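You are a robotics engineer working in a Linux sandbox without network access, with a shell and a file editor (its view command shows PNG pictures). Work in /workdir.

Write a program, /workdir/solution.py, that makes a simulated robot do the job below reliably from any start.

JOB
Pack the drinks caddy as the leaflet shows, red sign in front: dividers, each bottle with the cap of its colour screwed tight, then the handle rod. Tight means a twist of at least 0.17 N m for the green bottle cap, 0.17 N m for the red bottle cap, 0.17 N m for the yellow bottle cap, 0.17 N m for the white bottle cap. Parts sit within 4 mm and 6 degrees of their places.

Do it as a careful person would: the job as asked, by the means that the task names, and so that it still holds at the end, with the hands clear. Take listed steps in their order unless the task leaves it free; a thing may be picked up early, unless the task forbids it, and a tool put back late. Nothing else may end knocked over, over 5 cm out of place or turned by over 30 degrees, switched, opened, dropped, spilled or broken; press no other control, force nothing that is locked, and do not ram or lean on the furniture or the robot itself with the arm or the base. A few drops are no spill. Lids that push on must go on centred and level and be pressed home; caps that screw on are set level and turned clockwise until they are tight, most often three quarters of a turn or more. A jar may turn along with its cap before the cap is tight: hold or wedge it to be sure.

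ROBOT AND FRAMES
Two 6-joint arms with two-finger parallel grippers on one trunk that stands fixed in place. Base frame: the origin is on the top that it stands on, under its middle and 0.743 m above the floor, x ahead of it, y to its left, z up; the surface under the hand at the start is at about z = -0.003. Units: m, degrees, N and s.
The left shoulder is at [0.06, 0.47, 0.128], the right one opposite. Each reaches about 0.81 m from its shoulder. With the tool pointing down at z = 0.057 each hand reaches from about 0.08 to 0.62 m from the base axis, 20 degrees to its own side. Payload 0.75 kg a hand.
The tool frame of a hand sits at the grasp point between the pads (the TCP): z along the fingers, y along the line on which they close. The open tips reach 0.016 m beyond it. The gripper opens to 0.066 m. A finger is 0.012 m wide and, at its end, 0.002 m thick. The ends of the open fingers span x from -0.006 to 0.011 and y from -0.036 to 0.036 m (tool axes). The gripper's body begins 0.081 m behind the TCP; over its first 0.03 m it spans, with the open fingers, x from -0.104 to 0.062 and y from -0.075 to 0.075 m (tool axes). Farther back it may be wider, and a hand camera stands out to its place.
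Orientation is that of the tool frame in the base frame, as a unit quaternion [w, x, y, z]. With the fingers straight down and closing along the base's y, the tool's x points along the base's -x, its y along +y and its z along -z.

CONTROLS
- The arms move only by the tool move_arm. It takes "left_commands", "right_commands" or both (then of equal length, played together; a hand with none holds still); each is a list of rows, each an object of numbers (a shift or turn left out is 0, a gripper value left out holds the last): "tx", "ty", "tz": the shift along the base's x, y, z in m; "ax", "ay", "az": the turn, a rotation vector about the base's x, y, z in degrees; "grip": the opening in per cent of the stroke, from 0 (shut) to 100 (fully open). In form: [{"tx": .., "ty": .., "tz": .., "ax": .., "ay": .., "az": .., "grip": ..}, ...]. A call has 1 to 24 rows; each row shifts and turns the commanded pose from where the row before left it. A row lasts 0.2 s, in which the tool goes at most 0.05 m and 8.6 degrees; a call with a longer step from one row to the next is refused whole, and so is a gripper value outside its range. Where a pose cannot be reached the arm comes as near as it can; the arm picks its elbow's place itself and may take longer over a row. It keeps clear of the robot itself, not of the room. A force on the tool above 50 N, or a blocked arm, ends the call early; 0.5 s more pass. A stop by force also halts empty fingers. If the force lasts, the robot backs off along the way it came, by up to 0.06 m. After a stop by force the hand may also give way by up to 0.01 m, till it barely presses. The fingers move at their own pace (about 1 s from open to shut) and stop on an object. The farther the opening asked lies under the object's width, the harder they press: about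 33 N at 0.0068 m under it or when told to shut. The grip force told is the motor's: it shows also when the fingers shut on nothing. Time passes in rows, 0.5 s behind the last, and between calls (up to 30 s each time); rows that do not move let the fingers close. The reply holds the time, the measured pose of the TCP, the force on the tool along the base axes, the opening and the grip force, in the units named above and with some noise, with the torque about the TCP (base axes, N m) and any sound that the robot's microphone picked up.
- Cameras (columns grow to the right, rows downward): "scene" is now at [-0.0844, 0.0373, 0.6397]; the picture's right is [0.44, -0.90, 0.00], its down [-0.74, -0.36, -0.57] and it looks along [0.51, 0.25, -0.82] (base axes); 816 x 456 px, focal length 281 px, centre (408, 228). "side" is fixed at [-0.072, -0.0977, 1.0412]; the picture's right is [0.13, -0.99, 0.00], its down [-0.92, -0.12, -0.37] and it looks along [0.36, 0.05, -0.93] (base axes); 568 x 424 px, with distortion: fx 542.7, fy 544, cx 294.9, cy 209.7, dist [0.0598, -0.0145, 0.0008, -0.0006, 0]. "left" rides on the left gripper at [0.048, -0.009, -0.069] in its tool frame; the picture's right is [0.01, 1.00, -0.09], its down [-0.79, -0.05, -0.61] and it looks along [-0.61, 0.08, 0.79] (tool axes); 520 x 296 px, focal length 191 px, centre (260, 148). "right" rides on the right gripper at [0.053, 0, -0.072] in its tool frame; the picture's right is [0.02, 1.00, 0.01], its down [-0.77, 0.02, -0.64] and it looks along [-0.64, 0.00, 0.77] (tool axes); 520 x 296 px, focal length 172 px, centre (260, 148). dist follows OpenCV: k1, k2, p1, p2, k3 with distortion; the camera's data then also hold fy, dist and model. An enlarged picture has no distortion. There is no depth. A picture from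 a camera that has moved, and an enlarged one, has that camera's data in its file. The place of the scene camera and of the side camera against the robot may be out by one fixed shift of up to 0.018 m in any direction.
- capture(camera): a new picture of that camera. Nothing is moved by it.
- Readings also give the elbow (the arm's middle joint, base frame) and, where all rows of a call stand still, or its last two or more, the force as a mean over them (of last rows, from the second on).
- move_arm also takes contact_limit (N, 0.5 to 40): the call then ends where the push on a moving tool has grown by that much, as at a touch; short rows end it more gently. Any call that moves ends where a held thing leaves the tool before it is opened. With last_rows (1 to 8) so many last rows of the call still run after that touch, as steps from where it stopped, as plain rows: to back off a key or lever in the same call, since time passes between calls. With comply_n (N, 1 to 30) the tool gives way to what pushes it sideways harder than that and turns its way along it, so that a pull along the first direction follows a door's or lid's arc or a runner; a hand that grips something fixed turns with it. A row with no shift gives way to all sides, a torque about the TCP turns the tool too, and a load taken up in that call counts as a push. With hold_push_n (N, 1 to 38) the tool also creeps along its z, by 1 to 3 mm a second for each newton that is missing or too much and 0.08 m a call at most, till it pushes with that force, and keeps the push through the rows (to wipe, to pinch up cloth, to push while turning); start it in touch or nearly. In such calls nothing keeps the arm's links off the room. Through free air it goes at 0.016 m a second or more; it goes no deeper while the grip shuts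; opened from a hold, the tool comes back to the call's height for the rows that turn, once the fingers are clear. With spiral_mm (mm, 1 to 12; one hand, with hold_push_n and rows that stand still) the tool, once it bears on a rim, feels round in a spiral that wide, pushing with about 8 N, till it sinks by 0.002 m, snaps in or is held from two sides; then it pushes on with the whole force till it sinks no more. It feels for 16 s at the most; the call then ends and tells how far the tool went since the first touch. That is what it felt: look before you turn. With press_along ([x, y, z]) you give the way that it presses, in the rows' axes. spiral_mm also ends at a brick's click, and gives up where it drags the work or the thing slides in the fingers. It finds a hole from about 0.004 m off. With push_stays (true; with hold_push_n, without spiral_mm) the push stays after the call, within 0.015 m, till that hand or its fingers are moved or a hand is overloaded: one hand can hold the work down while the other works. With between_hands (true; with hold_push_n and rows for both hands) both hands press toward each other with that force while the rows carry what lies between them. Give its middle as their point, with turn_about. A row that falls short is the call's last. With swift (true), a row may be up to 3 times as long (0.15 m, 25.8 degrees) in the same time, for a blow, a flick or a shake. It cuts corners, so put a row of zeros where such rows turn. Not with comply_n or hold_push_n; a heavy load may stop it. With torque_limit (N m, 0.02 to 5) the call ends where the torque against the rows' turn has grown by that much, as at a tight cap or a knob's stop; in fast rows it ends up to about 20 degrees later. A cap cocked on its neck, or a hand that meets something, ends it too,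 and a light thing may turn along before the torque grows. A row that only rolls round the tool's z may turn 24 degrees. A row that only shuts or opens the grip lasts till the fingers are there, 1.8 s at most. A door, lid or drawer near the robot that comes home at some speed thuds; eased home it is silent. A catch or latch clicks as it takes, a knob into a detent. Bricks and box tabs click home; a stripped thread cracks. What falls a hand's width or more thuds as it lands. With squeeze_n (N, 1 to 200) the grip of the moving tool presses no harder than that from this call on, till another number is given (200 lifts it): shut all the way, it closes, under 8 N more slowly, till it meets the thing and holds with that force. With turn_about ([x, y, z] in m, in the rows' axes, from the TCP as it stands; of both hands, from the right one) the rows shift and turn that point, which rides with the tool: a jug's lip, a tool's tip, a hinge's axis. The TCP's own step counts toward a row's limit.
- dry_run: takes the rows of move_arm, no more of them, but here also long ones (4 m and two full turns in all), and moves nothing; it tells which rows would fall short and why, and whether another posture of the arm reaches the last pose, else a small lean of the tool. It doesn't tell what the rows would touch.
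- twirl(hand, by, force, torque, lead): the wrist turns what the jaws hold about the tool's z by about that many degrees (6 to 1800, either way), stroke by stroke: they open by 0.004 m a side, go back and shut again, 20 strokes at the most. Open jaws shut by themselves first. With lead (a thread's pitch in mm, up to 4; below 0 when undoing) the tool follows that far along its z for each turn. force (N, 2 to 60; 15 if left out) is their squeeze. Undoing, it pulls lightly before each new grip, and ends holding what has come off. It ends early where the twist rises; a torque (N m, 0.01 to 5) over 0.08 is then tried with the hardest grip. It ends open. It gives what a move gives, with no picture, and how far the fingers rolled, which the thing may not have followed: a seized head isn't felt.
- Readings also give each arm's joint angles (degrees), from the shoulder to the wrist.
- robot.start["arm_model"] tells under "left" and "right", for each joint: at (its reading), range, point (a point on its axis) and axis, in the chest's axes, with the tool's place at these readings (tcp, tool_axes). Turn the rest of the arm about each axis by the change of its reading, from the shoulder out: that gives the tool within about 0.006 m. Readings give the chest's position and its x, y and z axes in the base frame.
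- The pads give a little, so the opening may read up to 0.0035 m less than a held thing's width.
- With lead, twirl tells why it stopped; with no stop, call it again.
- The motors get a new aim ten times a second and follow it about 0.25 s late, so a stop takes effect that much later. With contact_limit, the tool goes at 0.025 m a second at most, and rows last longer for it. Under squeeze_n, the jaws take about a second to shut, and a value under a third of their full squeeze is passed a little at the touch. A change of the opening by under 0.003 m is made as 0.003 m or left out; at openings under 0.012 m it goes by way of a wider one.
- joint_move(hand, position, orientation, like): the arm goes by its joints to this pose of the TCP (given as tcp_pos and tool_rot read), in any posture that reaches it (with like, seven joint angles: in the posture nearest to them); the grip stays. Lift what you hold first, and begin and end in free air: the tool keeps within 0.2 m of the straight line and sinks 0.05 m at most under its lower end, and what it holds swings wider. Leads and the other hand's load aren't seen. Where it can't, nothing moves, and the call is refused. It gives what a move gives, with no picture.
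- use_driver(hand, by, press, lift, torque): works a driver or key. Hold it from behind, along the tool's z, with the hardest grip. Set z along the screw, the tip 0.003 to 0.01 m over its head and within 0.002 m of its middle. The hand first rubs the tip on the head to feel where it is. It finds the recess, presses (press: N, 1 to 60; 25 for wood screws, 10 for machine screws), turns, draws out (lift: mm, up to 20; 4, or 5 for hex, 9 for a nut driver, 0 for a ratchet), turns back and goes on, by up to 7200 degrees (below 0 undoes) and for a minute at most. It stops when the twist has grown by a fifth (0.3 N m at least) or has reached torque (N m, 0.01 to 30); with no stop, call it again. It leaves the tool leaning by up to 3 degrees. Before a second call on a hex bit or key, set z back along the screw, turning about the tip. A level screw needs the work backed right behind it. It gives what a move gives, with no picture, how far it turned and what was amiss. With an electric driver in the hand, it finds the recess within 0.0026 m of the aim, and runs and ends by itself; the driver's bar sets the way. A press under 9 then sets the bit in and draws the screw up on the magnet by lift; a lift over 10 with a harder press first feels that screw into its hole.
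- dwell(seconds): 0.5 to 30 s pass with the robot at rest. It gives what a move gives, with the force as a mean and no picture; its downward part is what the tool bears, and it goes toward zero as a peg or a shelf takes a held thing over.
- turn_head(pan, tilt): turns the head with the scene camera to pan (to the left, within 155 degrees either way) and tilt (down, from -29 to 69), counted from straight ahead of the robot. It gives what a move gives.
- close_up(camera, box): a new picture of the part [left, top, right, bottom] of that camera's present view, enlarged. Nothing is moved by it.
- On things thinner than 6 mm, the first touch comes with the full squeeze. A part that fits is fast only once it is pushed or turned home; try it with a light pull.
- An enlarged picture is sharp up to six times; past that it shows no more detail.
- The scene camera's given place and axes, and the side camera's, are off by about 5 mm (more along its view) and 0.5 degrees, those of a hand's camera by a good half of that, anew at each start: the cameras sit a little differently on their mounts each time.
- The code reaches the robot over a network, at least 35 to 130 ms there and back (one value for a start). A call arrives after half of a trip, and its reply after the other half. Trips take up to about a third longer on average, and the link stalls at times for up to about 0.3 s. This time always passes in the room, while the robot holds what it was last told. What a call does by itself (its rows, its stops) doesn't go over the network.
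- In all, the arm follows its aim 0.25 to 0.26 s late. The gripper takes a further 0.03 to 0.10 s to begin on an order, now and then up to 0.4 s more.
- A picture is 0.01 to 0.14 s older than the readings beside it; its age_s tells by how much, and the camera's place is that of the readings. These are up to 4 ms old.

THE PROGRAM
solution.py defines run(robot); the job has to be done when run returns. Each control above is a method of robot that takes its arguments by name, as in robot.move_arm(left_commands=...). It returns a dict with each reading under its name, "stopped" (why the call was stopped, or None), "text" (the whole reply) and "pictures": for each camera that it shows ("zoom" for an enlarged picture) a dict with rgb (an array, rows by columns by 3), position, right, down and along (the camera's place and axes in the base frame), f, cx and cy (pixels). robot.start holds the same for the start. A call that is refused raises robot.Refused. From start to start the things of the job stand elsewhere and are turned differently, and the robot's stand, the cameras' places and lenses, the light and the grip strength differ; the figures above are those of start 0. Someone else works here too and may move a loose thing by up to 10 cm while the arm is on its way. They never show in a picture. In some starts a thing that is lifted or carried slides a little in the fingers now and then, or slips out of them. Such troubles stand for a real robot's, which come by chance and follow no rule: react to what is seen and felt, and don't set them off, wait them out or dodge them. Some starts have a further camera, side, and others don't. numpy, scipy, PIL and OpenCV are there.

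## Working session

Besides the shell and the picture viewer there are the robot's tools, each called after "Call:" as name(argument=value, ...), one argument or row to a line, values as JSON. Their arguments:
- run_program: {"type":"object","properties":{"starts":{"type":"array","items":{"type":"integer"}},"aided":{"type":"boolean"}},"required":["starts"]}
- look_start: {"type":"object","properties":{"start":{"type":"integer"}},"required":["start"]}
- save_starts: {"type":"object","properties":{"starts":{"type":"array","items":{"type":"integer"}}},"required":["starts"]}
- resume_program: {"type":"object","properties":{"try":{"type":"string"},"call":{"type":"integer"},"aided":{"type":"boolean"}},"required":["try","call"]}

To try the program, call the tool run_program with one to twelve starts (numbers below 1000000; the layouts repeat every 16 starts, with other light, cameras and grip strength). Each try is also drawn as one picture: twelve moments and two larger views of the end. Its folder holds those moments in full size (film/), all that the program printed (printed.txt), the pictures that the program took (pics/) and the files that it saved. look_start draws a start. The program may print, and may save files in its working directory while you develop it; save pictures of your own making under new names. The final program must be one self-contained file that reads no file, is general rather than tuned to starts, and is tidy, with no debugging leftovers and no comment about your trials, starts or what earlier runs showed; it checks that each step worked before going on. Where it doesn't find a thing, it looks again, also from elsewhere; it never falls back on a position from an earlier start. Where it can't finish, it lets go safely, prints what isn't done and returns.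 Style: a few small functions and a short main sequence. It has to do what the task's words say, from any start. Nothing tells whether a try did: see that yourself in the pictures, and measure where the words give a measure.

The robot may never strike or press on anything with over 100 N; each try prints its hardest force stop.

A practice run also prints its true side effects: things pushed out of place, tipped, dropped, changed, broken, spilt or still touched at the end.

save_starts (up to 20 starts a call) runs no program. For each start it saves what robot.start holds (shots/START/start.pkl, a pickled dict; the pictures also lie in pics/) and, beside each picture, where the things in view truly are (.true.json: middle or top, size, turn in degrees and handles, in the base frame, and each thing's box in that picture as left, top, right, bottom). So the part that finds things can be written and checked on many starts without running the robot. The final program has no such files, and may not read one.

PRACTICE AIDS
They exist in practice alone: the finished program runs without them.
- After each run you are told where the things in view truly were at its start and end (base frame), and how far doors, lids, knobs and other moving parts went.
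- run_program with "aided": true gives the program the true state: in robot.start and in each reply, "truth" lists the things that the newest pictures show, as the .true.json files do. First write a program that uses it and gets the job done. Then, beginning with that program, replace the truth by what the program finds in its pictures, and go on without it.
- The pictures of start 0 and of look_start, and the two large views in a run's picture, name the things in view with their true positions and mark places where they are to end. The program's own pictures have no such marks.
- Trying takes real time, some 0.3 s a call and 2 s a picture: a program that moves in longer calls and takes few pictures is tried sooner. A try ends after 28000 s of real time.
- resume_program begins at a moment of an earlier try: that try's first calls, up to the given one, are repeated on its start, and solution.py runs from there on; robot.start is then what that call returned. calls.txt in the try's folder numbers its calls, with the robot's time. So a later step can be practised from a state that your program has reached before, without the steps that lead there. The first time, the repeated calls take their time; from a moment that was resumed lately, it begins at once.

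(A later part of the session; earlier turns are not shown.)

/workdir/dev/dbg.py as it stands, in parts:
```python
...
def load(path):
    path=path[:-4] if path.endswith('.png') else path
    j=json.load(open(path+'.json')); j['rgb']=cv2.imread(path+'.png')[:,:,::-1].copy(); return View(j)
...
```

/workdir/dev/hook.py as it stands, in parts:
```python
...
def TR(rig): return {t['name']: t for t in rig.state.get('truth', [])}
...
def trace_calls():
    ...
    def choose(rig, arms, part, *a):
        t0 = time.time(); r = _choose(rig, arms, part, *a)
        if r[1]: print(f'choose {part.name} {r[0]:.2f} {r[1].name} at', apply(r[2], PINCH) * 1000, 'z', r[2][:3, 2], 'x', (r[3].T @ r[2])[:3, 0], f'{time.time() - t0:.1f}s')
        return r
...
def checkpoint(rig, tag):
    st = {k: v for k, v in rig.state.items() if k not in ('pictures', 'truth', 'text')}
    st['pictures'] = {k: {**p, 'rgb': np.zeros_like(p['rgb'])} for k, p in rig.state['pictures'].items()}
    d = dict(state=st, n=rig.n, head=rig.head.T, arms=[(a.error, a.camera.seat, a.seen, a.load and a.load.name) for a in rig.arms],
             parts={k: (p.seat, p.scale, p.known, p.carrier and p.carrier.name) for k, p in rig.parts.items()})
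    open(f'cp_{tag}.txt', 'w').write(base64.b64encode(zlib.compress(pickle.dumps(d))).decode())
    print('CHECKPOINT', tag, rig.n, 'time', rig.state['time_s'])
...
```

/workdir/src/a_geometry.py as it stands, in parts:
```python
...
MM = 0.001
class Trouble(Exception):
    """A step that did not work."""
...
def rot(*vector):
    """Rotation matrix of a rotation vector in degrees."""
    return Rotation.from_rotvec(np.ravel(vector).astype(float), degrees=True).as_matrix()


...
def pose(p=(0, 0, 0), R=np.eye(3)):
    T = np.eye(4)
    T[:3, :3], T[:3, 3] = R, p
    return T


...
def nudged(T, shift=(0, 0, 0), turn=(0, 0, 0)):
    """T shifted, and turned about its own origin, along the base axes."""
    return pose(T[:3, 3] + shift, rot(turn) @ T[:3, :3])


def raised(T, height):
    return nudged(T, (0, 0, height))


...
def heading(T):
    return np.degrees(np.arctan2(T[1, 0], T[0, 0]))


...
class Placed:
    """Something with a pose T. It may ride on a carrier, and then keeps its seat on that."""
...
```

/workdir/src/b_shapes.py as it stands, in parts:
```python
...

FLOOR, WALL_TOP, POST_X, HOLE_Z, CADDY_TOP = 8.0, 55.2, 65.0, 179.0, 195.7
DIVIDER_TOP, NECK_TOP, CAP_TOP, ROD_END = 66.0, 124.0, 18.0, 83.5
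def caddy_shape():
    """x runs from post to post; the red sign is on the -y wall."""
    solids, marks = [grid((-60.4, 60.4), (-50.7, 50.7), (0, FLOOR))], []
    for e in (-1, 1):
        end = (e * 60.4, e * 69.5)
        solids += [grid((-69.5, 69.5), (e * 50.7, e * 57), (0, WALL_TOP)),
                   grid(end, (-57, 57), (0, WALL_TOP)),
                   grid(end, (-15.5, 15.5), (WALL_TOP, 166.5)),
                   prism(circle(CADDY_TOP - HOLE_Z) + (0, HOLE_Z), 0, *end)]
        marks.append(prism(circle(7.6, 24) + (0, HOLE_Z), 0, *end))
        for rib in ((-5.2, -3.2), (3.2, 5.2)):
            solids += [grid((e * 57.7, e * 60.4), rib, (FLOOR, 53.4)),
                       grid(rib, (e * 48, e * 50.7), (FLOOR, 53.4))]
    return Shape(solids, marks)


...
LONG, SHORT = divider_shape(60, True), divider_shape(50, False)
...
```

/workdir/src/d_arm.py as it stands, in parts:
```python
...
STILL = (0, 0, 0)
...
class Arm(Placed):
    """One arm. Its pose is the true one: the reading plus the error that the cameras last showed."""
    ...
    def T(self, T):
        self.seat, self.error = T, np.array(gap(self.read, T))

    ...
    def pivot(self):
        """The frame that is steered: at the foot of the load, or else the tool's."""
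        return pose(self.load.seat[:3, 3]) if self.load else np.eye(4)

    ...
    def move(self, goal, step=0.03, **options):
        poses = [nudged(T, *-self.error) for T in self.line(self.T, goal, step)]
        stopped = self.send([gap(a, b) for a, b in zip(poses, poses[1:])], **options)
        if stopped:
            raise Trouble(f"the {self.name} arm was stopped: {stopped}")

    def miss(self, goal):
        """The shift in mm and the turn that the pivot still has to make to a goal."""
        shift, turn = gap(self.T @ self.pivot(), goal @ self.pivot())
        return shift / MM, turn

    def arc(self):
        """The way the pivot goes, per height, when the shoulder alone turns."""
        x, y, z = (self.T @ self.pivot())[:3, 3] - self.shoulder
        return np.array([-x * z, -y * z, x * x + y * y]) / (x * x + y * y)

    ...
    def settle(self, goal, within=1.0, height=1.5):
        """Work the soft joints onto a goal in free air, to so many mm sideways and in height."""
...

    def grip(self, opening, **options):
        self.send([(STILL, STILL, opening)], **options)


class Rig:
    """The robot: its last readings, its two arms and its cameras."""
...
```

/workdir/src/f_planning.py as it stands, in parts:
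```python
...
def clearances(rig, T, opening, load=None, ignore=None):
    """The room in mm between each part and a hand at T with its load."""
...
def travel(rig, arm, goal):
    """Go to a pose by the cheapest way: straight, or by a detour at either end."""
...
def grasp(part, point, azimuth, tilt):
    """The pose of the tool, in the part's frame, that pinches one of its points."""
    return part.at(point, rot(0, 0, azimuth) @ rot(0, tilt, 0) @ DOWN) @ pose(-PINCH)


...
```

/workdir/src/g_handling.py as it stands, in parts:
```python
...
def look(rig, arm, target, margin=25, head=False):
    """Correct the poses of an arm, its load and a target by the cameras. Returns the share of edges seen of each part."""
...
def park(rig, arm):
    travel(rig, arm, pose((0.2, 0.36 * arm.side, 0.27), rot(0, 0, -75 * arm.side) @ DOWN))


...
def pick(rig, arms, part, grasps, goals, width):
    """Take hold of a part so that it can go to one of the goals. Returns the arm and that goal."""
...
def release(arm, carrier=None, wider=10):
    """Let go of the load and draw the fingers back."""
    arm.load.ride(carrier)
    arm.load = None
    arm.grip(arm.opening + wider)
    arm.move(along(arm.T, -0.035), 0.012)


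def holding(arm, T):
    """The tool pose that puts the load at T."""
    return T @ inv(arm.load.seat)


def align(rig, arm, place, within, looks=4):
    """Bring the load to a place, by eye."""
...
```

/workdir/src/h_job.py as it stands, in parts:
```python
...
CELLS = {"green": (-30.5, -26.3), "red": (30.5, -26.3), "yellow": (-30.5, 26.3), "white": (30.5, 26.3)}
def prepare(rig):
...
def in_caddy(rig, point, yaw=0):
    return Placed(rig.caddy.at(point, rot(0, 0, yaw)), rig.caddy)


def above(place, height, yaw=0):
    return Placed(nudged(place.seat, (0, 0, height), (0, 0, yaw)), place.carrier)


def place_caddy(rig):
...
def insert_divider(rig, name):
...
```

```bash
cd /workdir && cat src/e_finding.py src/f_planning.py src/g_handling.py src/h_job.py
```

```text
# ---------------------------------------------------------------- finding the parts

ZONE = ((0.04, 0.6), (-0.27, 0.45))
TINTS = {"caddy": (0.14, 0.23), "long divider": (0.13, 0.21), "short divider": (0.24, 0.27), "rod": (0.11, 0.27),
         "green cap": (-0.48, 0.43), "red cap": (0.83, 0), "yellow cap": (0.13, 0.88), "white cap": (0, -0.04),
         "green bottle": (-0.06, 0.52), "red bottle": (0.9, -0.27), "yellow bottle": (0.25, 0.9),
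         "white bottle": (0.01, -0.02)}
KINDS = {"caddy": CADDY, "bottle": BOTTLE, "cap": CAP, "long divider": LONG, "short divider": SHORT, "rod": ROD}
YAW_STEP = {BOTTLE: 15, CAP: 180}
REST_HEIGHT = {CADDY: 0, BOTTLE: 5 * MM, ROD: 25 * MM}


def freedom(body, slide, sink, turn):
    """Standard deviations of the pose of a body at rest: all stand upright but the rod."""
    tilt = min(turn, 3) if body.shape is ROD else 0.1
    return [slide, slide, sink, tilt, tilt, turn * (body.shape is not CAP)]


def tint_error(tints, name):
    """How far tints are from a part's own, which may look paler or deeper."""
    own = np.array(TINTS[name])
    return norm(tints - np.clip(tints @ own / (own @ own), 0.7, 1.6)[..., None] * own, axis=-1)


def coloured_points(shape):
    """Where a shape shows its colour: a bottle does on its shoulder."""
    return shape.skin[abs(shape.skin[:, 2] - 94) < 8] if shape is BOTTLE else shape.skin


def colour_error(view, body, others):
    return tint_error(view.tint(body.world(coloured_points(body.shape)), [body, *others]), body.name)


def proposals(view, part, height, others, count):
    """Upright bodies, anywhere in the zone, where the picture has the part's edges and colour."""
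    shape, scale, tile, rows = part.shape, part.scale, 0.14, []
    colour = np.exp(-0.5 * (tint_error(view.tints(), part.name) / (0.06 + 0.08 * norm(TINTS[part.name]))) ** 2)
    skin = np.random.default_rng(0).choice(coloured_points(shape), 40)
    offsets = grid(*[np.arange(-tile / 2, tile / 2, 5 * MM)] * 2, (0, ))
    motions = motions_of(Placed(np.eye(4)), np.c_[offsets / MM, 0 * offsets])
    for middle in grid(*(np.arange(low + tile / 2, high + tile / 3, tile) for low, high in ZONE), (height,)):
        for yaw in range(0, 180, YAW_STEP.get(shape, 5)):
            trial = Body("", shape, pose(middle, rot(0, 0, yaw)), scale)
            coloured = view.sample(colour[None], 0, trial.world(skin), motions)
            near = np.flatnonzero(coloured > 0.15)
            if len(near):
                scores = Outline(view, [trial], count=100).scores(motions[near], view.closeness(3))
                scores = scores * view.contains(trial.bounds()).mean() + 0.3 * np.minimum(coloured[near], 0.6)
                rows += [(scores[k], *(middle + offsets[near[k]]), yaw) for k in peaks(scores, offsets[near], 0.025, 5)]
    rows, found = np.reshape(rows, (-1, 5)), []
    for place in rows[peaks(rows[:, 0], rows[:, 1:4], 0.02, 8 * count), 1:4]:
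        here = rows[norm(rows[:, 1:4] - place, axis=1) < 0.012]
        turns = np.c_[np.cos(np.radians(2 * here[:, 4])), np.sin(np.radians(2 * here[:, 4]))]
        found.append([Body("", shape, pose(row[1:4], rot(0, 0, row[4])), scale)
                      for row in here[peaks(here[:, 0], turns, 0.9, 4 if shape is BOTTLE else 1)]])
    found = [bodies for bodies in found if in_sight(view, bodies[0], others) > 0.5 and not overlaps(bodies[0], others, 6)]
    return sum(found[:count], [])


def overlaps(body, others, depth=2.3):
    """Whether it lies within another body. Thin parts stand well apart."""
    points = body.world(np.vstack([body.shape.skin, body.shape.corners.mean(0)]))
    return any(other.shape.distance(other.local(points)) < (3 if {body.shape, other.shape} == {LONG, SHORT} else -depth)
               for other in others)


def in_sight(view, body, others):
    return len(view.edges(body, others)) / max(len(view.edges(body)), 1)


def merit(view, body, others):
    """How much a body at its pose looks like the part that it is named for."""
    share = fit([view], [body], {body: freedom(body, 2, 1, 2)}, others, (1.5, 1))[body]
    return share * min(1, 0.5 + in_sight(view, body, others)) - colour_error(view, body, others)


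def locate(view, wanted, others, least):
    """Search a picture for parts of one shape, and tell them by colour."""
    shape = wanted[0].shape
    sizes = (0.94, 1, 1.06) if shape is CADDY else (1,)
    trials = [Body(part.name, shape, body.T, part.scale * size) for part in wanted
              for body in proposals(view, part, REST_HEIGHT.get(shape, 8 * MM), others, 4 - len(sizes) // 2) for size in sizes]
    for body in trials:
        search(body, freedom(body, 3, 2, 5), view, [body], others)
        fit([view], [body], {body: freedom(body, 3, 2, 4)}, others, scale_sd=0.03 * (shape is CADDY))
    for _ in wanted:
        merits = {body: merit(view, body, others) for body in trials if not overlaps(body, others)}
        best = max(merits, key=merits.get, default=None)
        if not best or merits[best] < least:
            return
        part = next(part for part in wanted if part.name == best.name)
        part.carrier, part.T, part.scale, part.known = None, best.T, best.scale, True
        others, trials = [*others, part], [body for body in trials if body.name != best.name]


def face_sign(view, caddy):
    """Turn the caddy's frame so that its -y wall is the one with the red sign."""
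    if caddy.local(view.T[:3, 3])[1] > 0:
        caddy.T = nudged(caddy.T, turn=(0, 0, 180))
    red_green, green_blue = view.tint(caddy.world(grid(span(36, 6), (-57.3,), range(15, 42, 4))), [caddy])
    if red_green - green_blue < 0.08:
        caddy.T = nudged(caddy.T, turn=(0, 0, 180))


def find_missing(rig, view, least):
    for shape in KINDS.values():
        missing = [part for part in rig.parts.values() if part.shape is shape and not part.known]
        if missing and (shape is CADDY or rig.caddy.known):
            for part in missing:
                part.scale = rig.caddy.scale
            locate(view, missing, rig.known(), least)
            if shape is CADDY and rig.caddy.known:
                face_sign(view, rig.caddy)


# ---------------------------------------------------------------- planning

PINCH = np.array([3.5, 0, 9]) * MM


def clearances(rig, T, opening, load=None, ignore=None):
    """The room in mm between each part and a hand at T with its load."""
    tool = Placed(T)
    moving = [Body("", hand_shape(round(opening)), carrier=tool)]
    moving += [Body("", load.shape, load.seat, load.scale, tool)] if load else []
    return np.array([min(body.distance(part) for body in moving) for part in rig.known()
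                     if part is not ignore and not (load and part.rides(load))] + [30])


def leg_cost(rig, arm, start, goal):
    """The length of a straight move, plus penalties for passing near things or the ends of the arm's range."""
    poses = arm.line(start, goal, 0.02)
    cost = norm(gap(start, goal)[0])
    for T in poses[1:]:
        room = clearances(rig, T, arm.opening, arm.load)
        low = (apply(T, arm.pivot()[:3, 3])[2] - rig.caddy.T[2, 3]) / MM - 20
        cost += 0.1 * (np.maximum(1 - np.r_[room, low] / 20, 0) ** 3).sum() + 3 * (room < 0).sum()
        cost += 2 * max(0.15 - arm.slack(T), 0) + 0.3 * max(T[0, 3] - 0.45, 0)
    return cost


def travel(rig, arm, goal):
    """Go to a pose by the cheapest way: straight, or by a detour at either end."""
    sides = ((0, 0), (-0.07, 0), (0.07, 0), (0, 0.1 * arm.side))
    detours = [STILL] + [(*side, up) for up in (0.03, 0.08, 0.14) for side in sides]
    exits = [(leg_cost(rig, arm, arm.T, T) * any(d), T) for d in detours for T in [nudged(arm.T, d)]]
    entries = [(leg_cost(rig, arm, T, goal) * any(d), T) for d in detours for T in [nudged(goal, d)]]
    ways = sorted(((a + b + norm(gap(A, B)[0]), a + b, A, B) for a, A in exits for b, B in entries), key=lambda w: w[0])
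    best = np.inf, None, None
    for least, ends, A, B in ways[:60]:
        if least < best[0]:
            best = min(best, (ends + leg_cost(rig, arm, A, B), A, B), key=lambda w: w[0])
    for T in (*best[1:], goal):
        if norm(arm.miss(T)) > 12 or T is goal:
            arm.move(T)


def grasp(part, point, azimuth, tilt):
    """The pose of the tool, in the part's frame, that pinches one of its points."""
    return part.at(point, rot(0, 0, azimuth) @ rot(0, tilt, 0) @ DOWN) @ pose(-PINCH)


def ease(rig, arm, T, opening, part):
    """How comfortable a hand pose is: below 0 it is out of reach or collides, 1 is all that can be asked."""
    slack = min(arm.slack(T), arm.slack(raised(T, 0.07)) + 0.2, 1)
    return slack if slack < 0 else min(2 * slack, 1, clearances(rig, T, opening, ignore=part).min() / 15)


def choose(rig, arms, part, grasps, goals, opening):
    """The best (merit, arm, grasp, goal) to take a part from where it is to one of the goals."""
    options = []
    for arm in arms:
        for hold, bonus in grasps:
            T = part.T @ hold
            here = ease(rig, arm, T, opening + 14, part) + 0.2
            bonus -= 0.0005 * norm(gap(arm.T, T)[1]) + 0.1 * norm(gap(arm.T, T)[0])
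            for goal in goals if here > 0 else ():
                there = ease(rig, arm, goal.T @ hold, opening + 8, part)
                options.append((min(here, there) + 0.1 * (here + there) + bonus, arm, hold, goal))
    return max(options, key=lambda option: option[0], default=(-1, None, None, None))


# ---------------------------------------------------------------- handling

PLAY = [2, 0.6, 2, 1.5, 2, 0.8]
IN_SIGHT = np.array([(0.1, -0.2, 0), (0.1, 0.42, 0), (0.56, -0.22, 0.15), (0.52, 0.42, 0.05)])


def look(rig, arm, target, margin=25, head=False):
    """Correct the poses of an arm, its load and a target by the cameras. Returns the share of edges seen of each part."""
    points = np.vstack([body.bounds(margin) for body in (target, arm.load) if body])
    views = [rig.view(points, arm)] + ([rig.view(points)] if head else [])
    bodies, free = rig.known(), {arm: arm.doubt()}
    if free[arm][0] > 2:
        search(arm, free[arm], views[0], bodies)
    if arm.load:
        free[arm.load] = PLAY
        search(arm.load, PLAY, views[0], bodies)
    if target is not rig.caddy and not target.carrier and target is not arm.load:
        fit(views[:1], bodies, free)
        free[target] = freedom(target, 3, 1.5, 35 if target.shape is BOTTLE else 3)
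        search(target, free[target], views[0], bodies)
    elif head and arm.load is not rig.caddy:
        free[rig.caddy] = [1, 1, 0.5, 0.2, 0.2, 0.7]
    shares = fit(views, bodies, free)
    arm.seen = arm.read
    return shares


def park(rig, arm):
    travel(rig, arm, pose((0.2, 0.36 * arm.side, 0.27), rot(0, 0, -75 * arm.side) @ DOWN))


def survey(rig):
    """Find the parts whose places are not known: by the head camera, and then by each hand's from above."""
    if len(rig.known()) < len(rig.parts):
        find_missing(rig, rig.view(IN_SIGHT), 0.5)
    for arm, x, y, yaw in ((rig.right, 0.36, -0.19, 55), (rig.left, 0.28, 0.3, -85)):
        if len(rig.known()) < len(rig.parts) and rig.caddy.known and not arm.load:
            travel(rig, arm, pose((x, y, 0.26), rot(0, 0, yaw) @ DOWN))
            look(rig, arm, rig.caddy, 400)
            find_missing(rig, rig.view(grid((0.12, 0.55), (y + 0.05, y - 0.25 * arm.side), (0, 0.12)), arm), 0.45)
            park(rig, arm)


def pick(rig, arms, part, grasps, goals, width):
    """Take hold of a part so that it can go to one of the goals. Returns the arm and that goal."""
    width *= part.scale
    for back, margin in ((0.07, 80), (0.03, 20)):
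        merit, arm, hold, goal = choose(rig, arms, part, grasps, goals, width)
        if merit < 0:
            raise Trouble(f"there is no way to take the {part.name}")
        arms = [arm]
        if abs(arm.opening - min(width + 18, STROKE)) > 3:
            arm.grip(width + 18)
        travel(rig, arm, along(part.T @ hold, -back))
        if look(rig, arm, part, margin)[part] < 0.3:
            part.known = False
            raise Trouble(f"the {part.name} is not where it was")
    arm.settle(along(part.T @ hold, -0.025), 1.5)
    arm.move(part.T @ hold, 0.01)
    arm.settle(part.T @ hold, 1.2, 5)
    arm.grip(0)
    if abs(arm.opening - width + 1.5) > 3.5:
        raise Trouble(f"the fingers missed the {part.name}")
    arm.load, part.carrier, part.seat = part, arm, inv(hold)
    return arm, goal


def release(arm, carrier=None, wider=10):
    """Let go of the load and draw the fingers back."""
    arm.load.ride(carrier)
    arm.load = None
    arm.grip(arm.opening + wider)
    arm.move(along(arm.T, -0.035), 0.012)


def holding(arm, T):
    """The tool pose that puts the load at T."""
    return T @ inv(arm.load.seat)


def align(rig, arm, place, within, looks=4):
    """Bring the load to a place, by eye."""
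    for _ in range(looks):
        look(rig, arm, rig.caddy, 10, head=True)
        goal = holding(arm, place.T)
        if arm.miss(goal) < within:
            return
        arm.settle(goal, 0.7 * within)


# ---------------------------------------------------------------- the job

CADDY_SPOT = pose((0.16, -0.04, 0), rot(0, 0, -90))
CELLS = {"green": (-30.5, -26.3), "red": (30.5, -26.3), "yellow": (-30.5, 26.3), "white": (30.5, 26.3)}


def prepare(rig):
    for arm in rig.arms:
        rig.calibrate(arm)
        arm.move(raised(arm.T, 0.04))
        park(rig, arm)
    rig.aim_head(8, 56)
    survey(rig)
    for arm in rig.arms:
        look(rig, arm, rig.caddy, 120)


def in_caddy(rig, point, yaw=0):
    return Placed(rig.caddy.at(point, rot(0, 0, yaw)), rig.caddy)


def above(place, height, yaw=0):
    return Placed(nudged(place.seat, (0, 0, height), (0, 0, yaw)), place.carrier)


def place_caddy(rig):
    caddy = rig.caddy
    spot = Placed(raised(CADDY_SPOT, caddy.T[2, 3]))
    grasps = [(grasp(caddy, (x, 0, CADDY_TOP - 15), azimuth, 0), 0) for x in (-POST_X, POST_X) for azimuth in (-90, 90)]
    arm, _ = pick(rig, rig.arms, caddy, grasps, [spot], 9)
    arm.move(raised(arm.T, 0.04), 0.01)
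    arm.move(holding(arm, pose(above(spot, 0.04).T[:3, 3], caddy.T[:3, :3])), 0.02)
    arm.move(holding(arm, above(spot, 0.04).T))
    align(rig, arm, above(spot, 0.02), 3, 1)
    arm.move(raised(holding(arm, spot.T), -0.005), 0.006)
    release(arm)
    caddy.T = spot.T
    park(rig, arm)
    view = rig.view(caddy.bounds(30))
    search(caddy, freedom(caddy, 5, 1, 4), view, [caddy])
    fit([view], [caddy], {caddy: [3, 3, 1, 0.3, 0.3, 3]})


def insert_divider(rig, name):
    caddy, part = rig.caddy, rig.parts[name]
    long = part.shape is LONG
    places = [in_caddy(rig, (0, 0, FLOOR + 22 * long), yaw + 90 * (not long)) for yaw in (0, 180)]
    grasps = [(grasp(part, (x, 0, DIVIDER_TOP - 8), azimuth, tilt), -0.003 * abs(x) - 0.003 * abs(tilt))
              for x in (-30, -24, -18, -13, 13, 18, 24, 30) for azimuth in (0, 180) for tilt in range(-32, 33, 4)]
    arm, place = pick(rig, [rig.left], part, grasps, places, 5)
    arm.move(raised(arm.T, 0.04), 0.012)
    over = above(place, (53.4 * caddy.scale + 5) * MM - place.seat[2, 3])
    if long:
        entry = max((above(over, 0.02, yaw) for yaw in (-40, 40)),
                    key=lambda p: clearances(rig, holding(arm, p.T), 5, part).min())
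        travel(rig, arm, holding(arm, entry.T))
        align(rig, arm, entry, 1.5)
    else:
        travel(rig, arm, holding(arm, above(over, 0.035).T))
        align(rig, arm, above(over, 0.022), 1.2)
    align(rig, arm, over, 0.6)
    arm.move(raised(arm.T, -0.015), 0.004)
    look(rig, arm, caddy, 10, head=True)
    arm.move(raised(holding(arm, place.T), -0.002), 0.006)
    look(rig, arm, caddy, 10, head=True)
    release(arm, caddy)
    part.seat[2, 3] = FLOOR * caddy.scale * MM
    park(rig, arm)


def insert_bottle(rig, colour):
    caddy, part = rig.caddy, rig.parts[f"{colour} bottle"]
    places = [in_caddy(rig, (*CELLS[colour], FLOOR), yaw) for yaw in (0, 180)]
    grasps = [(grasp(part, (0, 0, 117.5), azimuth, tilt), -0.004 * abs(tilt))
              for azimuth in range(0, 360, 15) for tilt in (-45, -30, -15, 0, 15, 30)]
    if choose(rig, [rig.right], part, grasps, places, 26)[0] < 0.5:
        spots = [Placed(pose((0.3, -0.25, caddy.T[2, 3]), rot(0, 0, yaw))) for yaw in range(0, 360, 60)]
        arm, spot = pick(rig, [rig.right], part, grasps, spots, 26)
        arm.move(raised(arm.T, 0.03), 0.01)
        travel(rig, arm, holding(arm, above(spot, 0.025).T))
        align(rig, arm, above(spot, 0.015), 3, 1)
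        arm.move(raised(holding(arm, spot.T), -0.004), 0.005)
        release(arm)
        part.T = spot.T
    arm, place = pick(rig, [rig.right], part, grasps, places, 26)
    arm.move(raised(arm.T, 0.03), 0.01)
    travel(rig, arm, holding(arm, above(place, 0.085).T))
    align(rig, arm, above(place, 0.072), 1.5, 3)
    arm.move(holding(arm, above(place, 0.02).T), 0.01)
    align(rig, arm, above(place, 0.012), 1.2, 2)
    arm.move(raised(holding(arm, place.T), -0.003), 0.005)
    look(rig, arm, caddy, 10, head=True)
    release(arm, caddy, 8)
```

```bash
cd /workdir && cat dev/hook.py dev/e5.py dev/build.sh dev/lib.py dev/mont.py; cat dev/e6.py
```

```text
# ---- development only
import pickle, time, os
np.set_printoptions(precision=2, suppress=True, linewidth=170)
_n = [0]
def show(tag, view, bodies, others=()):
    k = 1.5 if view.size[0] < 600 else 1.0
    im = cv2.resize(view.rgb[:, :, ::-1].copy(), None, fx=k, fy=k, interpolation=cv2.INTER_CUBIC)
    for n, b in enumerate(bodies):
        for p in view.project(b.world(b.shape.points[view.edges(b, [*bodies, *others])])):
            cv2.circle(im, tuple(np.int32(((p + 0.5) * k - 0.5) * 16)), 11, [(255, 0, 0), (0, 255, 0), (255, 0, 255), (255, 255, 0)][n % 4], -1, cv2.LINE_AA, 4)
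    _n[0] += 1
    cv2.putText(im, f'{_n[0]} {tag}', (5, 18), 0, 0.6, (0, 255, 255), 2)
    cv2.imwrite(f'v{_n[0]:03d}_{tag}.jpg', im, [cv2.IMWRITE_JPEG_QUALITY, 88])
def G(A, B):
    s, t = gap(A, B); return f'{s*1000} {t}'
def TR(rig): return {t['name']: t for t in rig.state.get('truth', [])}
NAMES = {'caddy': ('drinks caddy', CADDY), 'long divider': ('long pale divider', LONG), 'short divider': ('short dark divider', SHORT), 'rod': ('handle rod', ROD),
         **{f'{c} cap': (f'{c} bottle cap', CAP) for c in ('green', 'red', 'yellow', 'white')},
         **{f'{c} bottle': (f'{n} bottle', BOTTLE) for c, n in (('green', 'cane juice'), ('red', 'rose drink'), ('yellow', 'turmeric drink'), ('white', 'coconut milk'))}}
def true_bodies(truth, s=None):
    T = {t['name']: t for t in truth}; out = {}
    s = s or T['drinks caddy']['size'][2] / 0.1953
    for n, (tn, sh) in NAMES.items():
        if tn in T:
            t = T[tn]; z = t['centre'][2] if n == 'rod' else t['foot_top_z'][0]
            out[n] = Body(n, sh, pose((*t['centre'][:2], z), rot(0, 0, t['yaw'])), s)
    return out
def rel(rig, b):
    """estimated and true pose of b in the caddy frame (mm, yaw)"""
    T = TR(rig); c = rig.caddy
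    e = np.r_[apply(inv(c.T), b.world(b.shape.middle)) * 1000, wrap(heading(b.T) - heading(c.T), 180)]
    t, tc = T.get(NAMES[b.name][0]), T.get('drinks caddy')
    if not t or not tc: return f'est {e}'
    C = pose((*tc['centre'][:2], tc['foot_top_z'][0]), rot(0, 0, tc['yaw']))
    return f"est {e} true {np.r_[apply(inv(C), t['centre']) * 1000, wrap(t['yaw'] - tc['yaw'], 180)]} tilt {t['tilt']}"
def trace_calls():
    g = globals()
    logf = open('log.txt', 'w'); import builtins
    g['say'] = builtins.print
    g['print'] = lambda *a, **k: builtins.print(*a, file=logf, flush=True)
    _locate = g['locate']
    def locate(view, wanted, others, least):
        t0 = time.time(); _locate(view, wanted, others, least)
        print('locate', [(p.name, p.known) for p in wanted], f'{time.time() - t0:.0f}s')
    g['locate'] = locate
    _find = g['find_missing']
    def find_missing(rig, view, least):
        _find(rig, view, least); show('find', view, rig.known())
    g['find_missing'] = find_missing
    _view = Rig.view
    def view(self, points, arm=None):
        v = _view(self, points, arm); self.recent = (getattr(self, 'recent', []) + [v])[-2:]; return v
    Rig.view = view
    _call = Rig.call
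    def call(self, control, **k):
        self.n = getattr(self, 'n', 0) + 1
        r = _call(self, control, **k)
        if r.get('stopped'): print(f'   #{self.n} STOP', r['stopped'])
        if 'sound' in r and r['sound']: print(f'   #{self.n} sound', r['sound'])
        return r
    Rig.call = call
    _look = g['look']
    def look(rig, arm, target, *a, **k):
        T0 = arm.T; t0 = time.time(); rig.recent = []
        s = _look(rig, arm, target, *a, **k)
        for v in rig.recent: show(target.name.replace(' ', '_'), v, rig.known())
        print(f'#{rig.n} v{_n[0]} look {arm.name} {target.name} {s[target]:.2f}', f'load {s[arm.load]:.2f} {rel(rig, arm.load)}' if arm.load else '', 'corr', G(T0, arm.T), f'{time.time() - t0:.0f}s')
        return s
    g['look'] = look
    _choose = g['choose']
    def choose(rig, arms, part, *a):
        t0 = time.time(); r = _choose(rig, arms, part, *a)
        if r[1]: print(f'choose {part.name} {r[0]:.2f} {r[1].name} at', apply(r[2], PINCH) * 1000, 'z', r[2][:3, 2], 'x', (r[3].T @ r[2])[:3, 0], f'{time.time() - t0:.1f}s')
        return r
    g['choose'] = choose
    _move = Arm.move
    def move(self, goal, *a, **k):
        far = norm(gap(self.T, goal)[0]) > 0.008
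        _move(self, goal, *a, **k)
        if far and VERBOSE: print(f'   #{self.rig.n} move {self.name}', goal[:3, 3] * 1000, 'left', G(self.T, goal), 'F', self.rig.state[self.name + '_ft_force'])
    Arm.move = move
VERBOSE = True

import zlib, base64, traceback
def checkpoint(rig, tag):
    st = {k: v for k, v in rig.state.items() if k not in ('pictures', 'truth', 'text')}
    st['pictures'] = {k: {**p, 'rgb': np.zeros_like(p['rgb'])} for k, p in rig.state['pictures'].items()}
    d = dict(state=st, n=rig.n, head=rig.head.T, arms=[(a.error, a.camera.seat, a.seen, a.load and a.load.name) for a in rig.arms],
             parts={k: (p.seat, p.scale, p.known, p.carrier and p.carrier.name) for k, p in rig.parts.items()})
    open(f'cp_{tag}.txt', 'w').write(base64.b64encode(zlib.compress(pickle.dumps(d))).decode())
    print('CHECKPOINT', tag, rig.n, 'time', rig.state['time_s'])
def restore(robot, text):
    d = pickle.loads(zlib.decompress(base64.b64decode(text)))
    class Rb: start = d['state']
    rig = Rig(Rb); rig.robot = robot; rig.head.T = d['head']; rig.n = d['n']
    who = {**rig.parts, 'left': rig.left, 'right': rig.right, None: None}
    for a, (e, c, s, l) in zip(rig.arms, d['arms']):
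        a.error, a.camera.seat, a.seen, a.load = e, c, s, who[l]; a.update()
    for k, (seat, scale, known, carrier) in d['parts'].items():
        p = rig.parts[k]; p.seat, p.scale, p.known, p.carrier = seat, scale, known, who[carrier]
    return rig
def guarded(f):
    def run(robot):
        try: f(robot)
        except Exception:
            print(traceback.format_exc()); say(traceback.format_exc()[-300:])
    return run
trace_calls()
@guarded
def run(robot):
    rig = Rig(robot); t0=time.time()
    prepare(rig); print('scale', rig.caddy.scale, time.time()-t0)
    place_caddy(rig)
    print('caddy', rig.caddy.T[:3,3]*1000, heading(rig.caddy.T), TR(rig).get('drinks caddy')); checkpoint(rig,'caddy')
    insert_divider(rig, 'long divider'); checkpoint(rig,'long')
    insert_divider(rig, 'short divider'); checkpoint(rig,'short')
    for c in CELLS: insert_bottle(rig, c)
    park(rig, rig.right); checkpoint(rig,'bottles')
    print(time.time()-t0)
#!/bin/bash
# build.sh [experiment [checkpoint file]]
cd /workdir
if [ -z "$1" ]; then cat src/*.py > solution.py; else cat src/*.py dev/hook.py dev/$1.py > solution.py; fi
if [ -n "$2" ]; then echo "CP = '$(cat $2)'" >> solution.py; fi
python3 -m py_compile solution.py
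import glob,pickle,sys,os
src=''.join(open(f).read() for f in sorted(glob.glob('/workdir/src/*.py')))+open('/workdir/dev/hook.py').read()
exec(compile(src,'solution','exec'))
def overlay(view,bodies,others=(),k=1.0,tag=''):
    im = cv2.resize(view.rgb[:, :, ::-1].copy(), None, fx=k, fy=k, interpolation=cv2.INTER_CUBIC)
    for n, b in enumerate(bodies):
        for p in view.project(b.world(b.shape.points[view.edges(b, [*bodies, *others])])):
            cv2.circle(im, tuple(np.int32(((p + 0.5) * k - 0.5) * 16)), 10, [(255, 0, 0), (0, 255, 0), (255, 0, 255), (255, 255, 0)][n % 4], -1, cv2.LINE_AA, 4)
    cv2.putText(im, tag, (5, 18), 0, 0.6, (0, 255, 255), 2)
    return im
sys.path.insert(0,'/workdir/dev')
from mont import mont
import json
def fake(n, canonical=True):
    class Rb: start=pickle.load(open(f'/workdir/shots/{n}/start.pkl','rb'))
    rig=Rig(Rb); truth={}
    for f in glob.glob(f'/workdir/shots/{n}/pics/*.true.json'):
        d=json.load(open(f)); d=d if isinstance(d,list) else d['things']
        truth.update({t['name']:t for t in d})
    for k,b in true_bodies(truth.values()).items():
        p=rig.parts[k]; p.T,p.scale,p.known=b.T,b.scale,True
    if canonical: rig.caddy.T=raised(CADDY_SPOT,rig.caddy.T[2,3])
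    for a in rig.arms: a.seat=pose((0.2,0.36*a.side,0.27),rot(0,0,-75*a.side)@DOWN)
    return rig
import sys,cv2,numpy as np
def mont(files,cols,out='w/m.png',scale=1.0):
    g=[cv2.imread(f) if isinstance(f,str) else f for f in files]
    if scale!=1: g=[cv2.resize(a,None,fx=scale,fy=scale,interpolation=cv2.INTER_AREA if scale<1 else cv2.INTER_CUBIC) for a in g]
    H=max(a.shape[0] for a in g); W=max(a.shape[1] for a in g)
    rows=(len(g)+cols-1)//cols
    im=np.zeros((rows*H,cols*W,3),np.uint8)
    for i,a in enumerate(g): im[i//cols*H:i//cols*H+a.shape[0],i%cols*W:i%cols*W+a.shape[1]]=a
    cv2.imwrite('/workdir/'+out,im)
if __name__=='__main__': mont(sys.argv[3:],int(sys.argv[1]),scale=float(sys.argv[2]))
trace_calls(); VERBOSE=False
@guarded
def run(robot):
    rig = restore(robot, CP); caddy=rig.caddy; part=rig.parts['short divider']
    places = [in_caddy(rig, (0, 0, FLOOR), yaw + 90) for yaw in (0, 180)]
    grasps = [(grasp(part, (x, 0, DIVIDER_TOP - 8), azimuth, tilt), -0.012 * abs(x) - 0.002 * abs(tilt))
              for x in (-30, -24, -18, -13, 13, 18, 24, 30) for azimuth in (0, 180) for tilt in range(-32, 33, 4)]
    arm, place = pick(rig, [rig.left], part, grasps, places, 5)
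    arm.move(raised(arm.T, 0.04), 0.012)
    rib = above(place, 53.4 * caddy.scale * MM - place.seat[2, 3])
    travel(rig, arm, holding(arm, above(rib, 0.04).T))
    align(rig, arm, above(rib, 0.028), 1.5, 2); checkpoint(rig,'over')
    def st(tag):
        s,t=gap(rib.T, part.T); print(f'   #{rig.n} {tag} off', s*1000, t, 'F', rig.state['left_ft_force'], 't', rig.state['time_s'])
    for off,yaw in ((0,0),(1.7,0),(-1.7,0),(2.5,1),(-2.5,-1),(0,1.5),(0,0)):
        print('TRY',off,yaw)
        aim=Placed(nudged(rib.seat,(off*MM,0,0),(0,0,yaw)),caddy)
        for h in (16,12,8,4):
            arm.move(holding(arm, above(aim,h*MM).T),0.004); st(f'h{h}')
        look(rig, arm, caddy, 10, head=True)
        across=rib.T[:3,1]
        for k in range(5):
            a=(0,3,4,5,6)[k]*MM; w=(0,0,1,-1,2)[k]
            rows=[(across*a*s*0.5,(0,0,w*s*0.5)) for s in (1,1,-1,-1,-1,-1,1,1)] if k else [(STILL,STILL)]*3
            stop=arm.send(rows,hold_push_n=3,press_along=[0,0,-1]); st(f'w{k}')
            if k==0 and off==0: print(rig.state['text'][:400])
            if gap(rib.T,part.T)[0][2]<-0.006: break
        look(rig, arm, caddy, 10, head=True); print('caddy',caddy.T[:3,3]*1000,heading(caddy.T))
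        arm.move(raised(arm.T, 0.03-gap(rib.T,part.T)[0][2]),0.006); arm.move(holding(arm, above(rib,0.028).T)); look(rig, arm, caddy, 10, head=True)
```

View /workdir/start0/pics/000_scene.png

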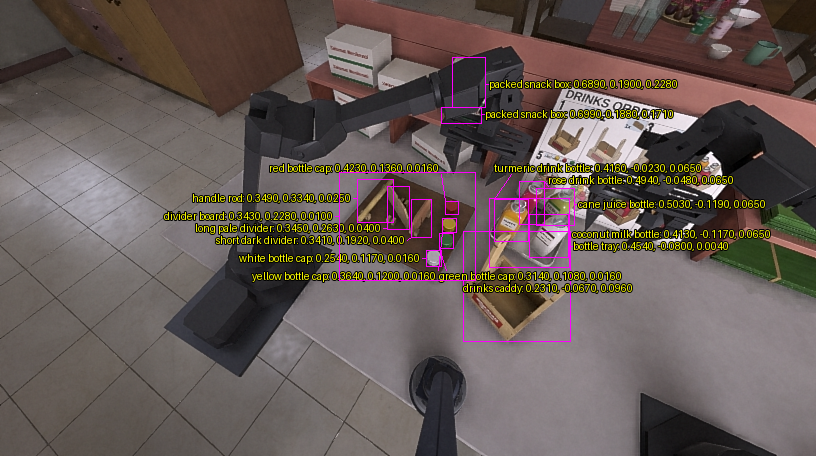

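```bash
cd /workdir && python3 - <<'EOF'
import re
s=open('src/d_arm.py').read()
a=s.index('    def arc(self):'); b=s.index('    def grip(self')
s=s[:a]+'''    def settle(self, goal, within=1.0, height=2.0):
        """Work the soft joints onto a goal in free air, to so many mm sideways and in height."""
        for k in range(8):
            shift, turn = self.miss(goal)
            if norm(shift[:2]) < within and abs(shift[2]) < height and norm(turn) < max(within, 0.7):
                return
            self.shift(shift * (1 if k < 2 else 0.7), turn * (1 if k < 2 else 0.7))

    def shift(self, shift, turn=STILL, **options):
        """Shift the pivot by so many mm, and turn the tool about it."""
        self.move(nudged(self.T @ self.pivot(), np.multiply(shift, MM), turn) @ inv(self.pivot()), 0.005, **options)

    def force(self):
        return np.array(self.rig.state[f"{self.name}_ft_force"])

    def feed(self, goal, way=(0, 0, -1), step=4.0, limit=3.5):
        """Go to a goal along a way in short steps that mend the sideways error. False if something blocks it."""
        free = np.inf
        for _ in range(40):
            shift, turn = self.miss(goal)
            ahead = shift @ way
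            if ahead < 1:
                return True
            self.shift(0.8 * (shift - ahead * np.array(way)) + min(step, ahead + 1) * np.array(way), 0.8 * turn)
            push = -self.force() @ way
            if push > free + limit:
                return False
            if ahead - self.miss(goal)[0] @ way > step / 2:
                free = min(free, push) if np.isfinite(free) else push + 1
        return False

'''+s[b:]
open('src/d_arm.py','w').write(s)

s=open('src/g_handling.py').read()
a=s.index('def align(')
s=s[:a]+'''def align(rig, arm, place, within, looks=4):
    """Bring the load to a place, by eye."""
    for _ in range(looks):
        look(rig, arm, rig.caddy, 10, head=True)
        goal = holding(arm, place.T)
        if norm(arm.miss(goal)[0][:2]) < within:
            return
        arm.settle(goal, 0.7 * within, 3)


'''
open('src/g_handling.py','w').write(s)
s=open('src/h_job.py').read()
s=s.replace('pose((0.16, -0.04, 0)','pose((0.185, -0.04, 0)').replace('(0, 0, 117.5)','(0, 0, 121)')
open('src/h_job.py','w').write(s)
s=open('src/f_planning.py').read()
s=s.replace('if norm(arm.miss(T)) > 12 or T is goal:','if norm(np.r_[arm.miss(T)]) > 12 or T is goal:')
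open('src/f_planning.py','w').write(s)
EOF
ls runs/012_start1; grep -v "move\|look" runs/012_start1/log.txt | head -40; cat runs/012_start1/calls.txt | tail -5
```

```text
calls.txt
cp_caddy.txt
cp_long.txt
film
film.png
log.txt
pics
printed.txt
solution.py
v001_find.jpg
v002_caddy.jpg
v003_find.jpg
v004_caddy.jpg
v005_find.jpg
v006_caddy.jpg
v007_caddy.jpg
v008_caddy.jpg
v009_caddy.jpg
v010_caddy.jpg
v011_caddy.jpg
v012_long_divider.jpg
v013_long_divider.jpg
v014_caddy.jpg
v015_caddy.jpg
v016_caddy.jpg
v017_caddy.jpg
v018_caddy.jpg
v019_caddy.jpg
v020_caddy.jpg
v021_caddy.jpg
v022_caddy.jpg
v023_caddy.jpg
v024_caddy.jpg
v025_caddy.jpg
v026_caddy.jpg
v027_caddy.jpg
v028_caddy.jpg
v029_caddy.jpg
v030_short_divider.jpg
v031_short_divider.jpg
v032_caddy.jpg
v033_caddy.jpg
v034_caddy.jpg
v035_caddy.jpg
v036_caddy.jpg
v037_caddy.jpg
v038_caddy.jpg
v039_caddy.jpg
v040_caddy.jpg
v041_caddy.jpg
v042_caddy.jpg
v043_caddy.jpg
v044_caddy.jpg
v045_caddy.jpg
v046_caddy.jpg
v047_caddy.jpg
v048_caddy.jpg
v049_caddy.jpg
locate [('caddy', True)] 21s
locate [('green bottle', True), ('red bottle', True), ('yellow bottle', True), ('white bottle', True)] 24s
locate [('green cap', True), ('red cap', False), ('yellow cap', True), ('white cap', True)] 4s
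locate [('long divider', True)] 6s
locate [('short divider', True)] 5s
locate [('rod', True)] 2s
locate [('red cap', False)] 0s
locate [('red cap', True)] 0s
scale 1.060700665148348 114.64662671089172
choose caddy 1.16 right at [ 68.95   0.   191.67] z [ 0.  0. -1.] x [-1.  0.  0.] 0.1s
choose caddy 1.21 right at [ 68.95   0.   191.67] z [ 0.  0. -1.] x [-1.  0.  0.] 0.0s
caddy [160.98 -39.75  -1.51] -90.1476475254605 {'name': 'drinks caddy', 'centre': [0.158, -0.049, 0.099], 'size': [0.149, 0.123, 0.208], 'yaw': -91.0, 'tilt': 0, 'foot_top_z': [-0.005, 0.203]}
CHECKPOINT caddy 52 time 88.4
choose long divider 0.89 left at [-25.46   0.    61.52] z [-0.14  0.   -0.99] x [ 0.    0.99 -0.14] 0.5s
choose long divider 0.92 left at [-25.46   0.    61.52] z [-0.14  0.   -0.99] x [ 0.    0.99 -0.14] 0.4s
CHECKPOINT long 123 time 150.9
choose short divider 1.01 left at [31.82  0.   61.52] z [-0.28  0.   -0.96] x [0.96 0.   0.28] 1.3s
choose short divider 1.07 left at [31.82  0.   61.52] z [-0.28  0.   -0.96] x [0.96 0.   0.28] 1.3s
   #208 STOP stopped in row 9 (left hand): the force on the tool passed its limit at 52 N (the readings are from after the stop); the commanded pose is now the measured one
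Traceback (most recent call last):
  File "solution.py", line 1090, in run
    try: f(robot)
         ~^^^^^^^
  File "solution.py", line 1102, in run
    insert_divider(rig, 'short divider'); checkpoint(rig,'short')
    ~~~~~~~~~~~~~~^^^^^^^^^^^^^^^^^^^^^^
  File "solution.py", line 955, in insert_divider
    raise Trouble(f"the {self.name} arm was stopped: {stopped}")
<run_path>.Trouble: the left arm was stopped: stopped in row 9 (left hand): the force on the tool passed its limit at 52 N (the readings are from after the stop); the commanded pose is now the measured one

204 219.6 s move_arm
205 220.9 s move_arm
206 221.1 s close_up
207 221.2 s close_up
208 224.0 s move_arm
```

```bash
cd /workdir && python3 - <<'EOF'
s=open('src/g_handling.py').read()
s+='''def enter(rig, arm, mouth, within, asides):
    """Lower the load through a mouth by eye. Where it meets the rim, lift it and try again a little aside."""
    for aside in asides:
        align(rig, arm, above(mouth, 0.014), within)
        arm.feed(holding(arm, above(mouth, 0.005).T))
        look(rig, arm, rig.caddy, 10, head=True)
        if arm.feed(holding(arm, nudged(above(mouth, -0.009).T, mouth.T[:3, :2] @ aside * MM))):
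            return
        arm.shift((0, 0, 22))
    raise Trouble(f"the {arm.load.name} does not go in")


'''
open('src/g_handling.py','w').write(s)
s=open('src/h_job.py').read()
a=s.index('def insert_divider')
s=s[:a]+'''def insert_divider(rig, name):
    caddy, part = rig.caddy, rig.parts[name]
    long = part.shape is LONG
    places = [in_caddy(rig, (0, 0, FLOOR + 22 * long), yaw + 90 * (not long)) for yaw in (0, 180)]
    grasps = [(grasp(part, (x, 0, DIVIDER_TOP - 9), azimuth, tilt), -(0.003 if long else 0.01) * abs(x) - 0.002 * abs(tilt))
              for x in (-30, -24, -18, -13, 13, 18, 24, 30) for azimuth in (0, 180) for tilt in range(-36, 37, 4)]
    arm, place = pick(rig, [rig.left], part, grasps, places, 5)
    arm.move(raised(arm.T, 0.04), 0.012)
    mouth = above(place, RIB_TOP * caddy.scale * MM - place.seat[2, 3])
    entry = max((above(mouth, 0.028, yaw) for yaw in ((-40, 40) if long else (0,))),
                key=lambda p: clearances(rig, holding(arm, p.T), 5, part).min())
    travel(rig, arm, holding(arm, above(entry, 0.012 * (not long)).T))
    align(rig, arm, entry, 1.5)
    enter(rig, arm, mouth, 1, [(0, y) for y in (0, 0, 0.7, -0.7, 0, 1.3, -1.3, 0)])
    print('FED', arm.feed(holding(arm, place.T), step=6, limit=6))
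    look(rig, arm, caddy, 10, head=True)
    release(arm, caddy)
    part.seat[2, 3] = FLOOR * caddy.scale * MM
    park(rig, arm)


def insert_bottle(rig, colour):
    caddy, part = rig.caddy, rig.parts[f"{colour} bottle"]
    places = [in_caddy(rig, (*CELLS[colour], FLOOR), yaw) for yaw in (0, 180)]
    grasps = [(grasp(part, (0, 0, 121), azimuth, tilt), -0.004 * abs(tilt))
              for azimuth in range(0, 360, 15) for tilt in (-45, -30, -15, 0, 15, 30)]
    if choose(rig, [rig.right], part, grasps, places, 26)[0] < 0.5:
        spots = [Placed(pose((0.3, -0.25, caddy.T[2, 3]), rot(0, 0, yaw))) for yaw in range(0, 360, 60)]
        arm, spot = pick(rig, [rig.right], part, grasps, spots, 26)
        arm.move(raised(arm.T, 0.03), 0.01)
        travel(rig, arm, holding(arm, above(spot, 0.025).T))
        align(rig, arm, above(spot, 0.015), 3, 1)
        arm.feed(holding(arm, above(spot, -0.006).T))
        release(arm)
        part.T = spot.T
    arm, place = pick(rig, [rig.right], part, grasps, places, 26)
    arm.move(raised(arm.T, 0.03), 0.01)
    mouth = above(place, DIVIDER_TOP * caddy.scale * MM)
    travel(rig, arm, holding(arm, above(mouth, 0.025).T))
    enter(rig, arm, mouth, 1.5, [(0, 0)] * 4)
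    print('FED', arm.feed(holding(arm, above(place, -0.004).T), step=6, limit=6))
    look(rig, arm, caddy, 10, head=True)
    release(arm, caddy, 8)
'''
open('src/h_job.py','w').write(s)
s=open('src/b_shapes.py').read()
s=s.replace('FLOOR, WALL_TOP, POST_X, HOLE_Z, CADDY_TOP = 8.0, 55.2, 65.0, 179.0, 195.7','FLOOR, RIB_TOP, WALL_TOP, POST_X, HOLE_Z, CADDY_TOP = 8.0, 53.4, 55.2, 65.0, 179.0, 195.7').replace('(FLOOR, 53.4)','(FLOOR, RIB_TOP)')
open('src/b_shapes.py','w').write(s)
s=open('dev/hook.py').read()
s=s.replace("    Arm.move = move\n","""    Arm.move = move
    _feed = Arm.feed
    def feed(self, goal, *a, **k):
        self.steps = []
        r = _feed(self, goal, *a, **k)
        print(f'   #{self.rig.n} feed', r, ' | '.join(self.steps), 'turn', self.miss(goal)[1]); self.steps = None
        return r
    Arm.feed = feed
    _shift = Arm.shift
    def shift(self, *a, **k):
        _shift(self, *a, **k)
        if getattr(self, 'steps', None) is not None:
            import inspect
            g = inspect.currentframe().f_back.f_locals['goal']; m = self.miss(g)[0]; w = inspect.currentframe().f_back.f_locals['way']
            self.steps.append(f'{m[0]:.1f},{m[1]:.1f},{m[2]:.1f} F{-self.force() @ w:.1f}')
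    Arm.shift = shift
""").replace("VERBOSE = True","VERBOSE = False")
open('dev/hook.py','w').write(s)
EOF
cat > dev/e5.py <<'EOF'
trace_calls()
@guarded
def run(robot):
    rig = Rig(robot); t0=time.time()
    prepare(rig); print('scale', rig.caddy.scale, time.time()-t0)
    place_caddy(rig)
    print('caddy', rig.caddy.T[:3,3]*1000, heading(rig.caddy.T), TR(rig).get('drinks caddy')); checkpoint(rig,'caddy')
    insert_divider(rig, 'long divider'); checkpoint(rig,'long')
    insert_divider(rig, 'short divider'); checkpoint(rig,'short')
    for c in CELLS: insert_bottle(rig, c); checkpoint(rig,c)
    park(rig, rig.right); checkpoint(rig,'bottles')
    print(time.time()-t0)
EOF
dev/build.sh e5
```

```text
(no output)
```

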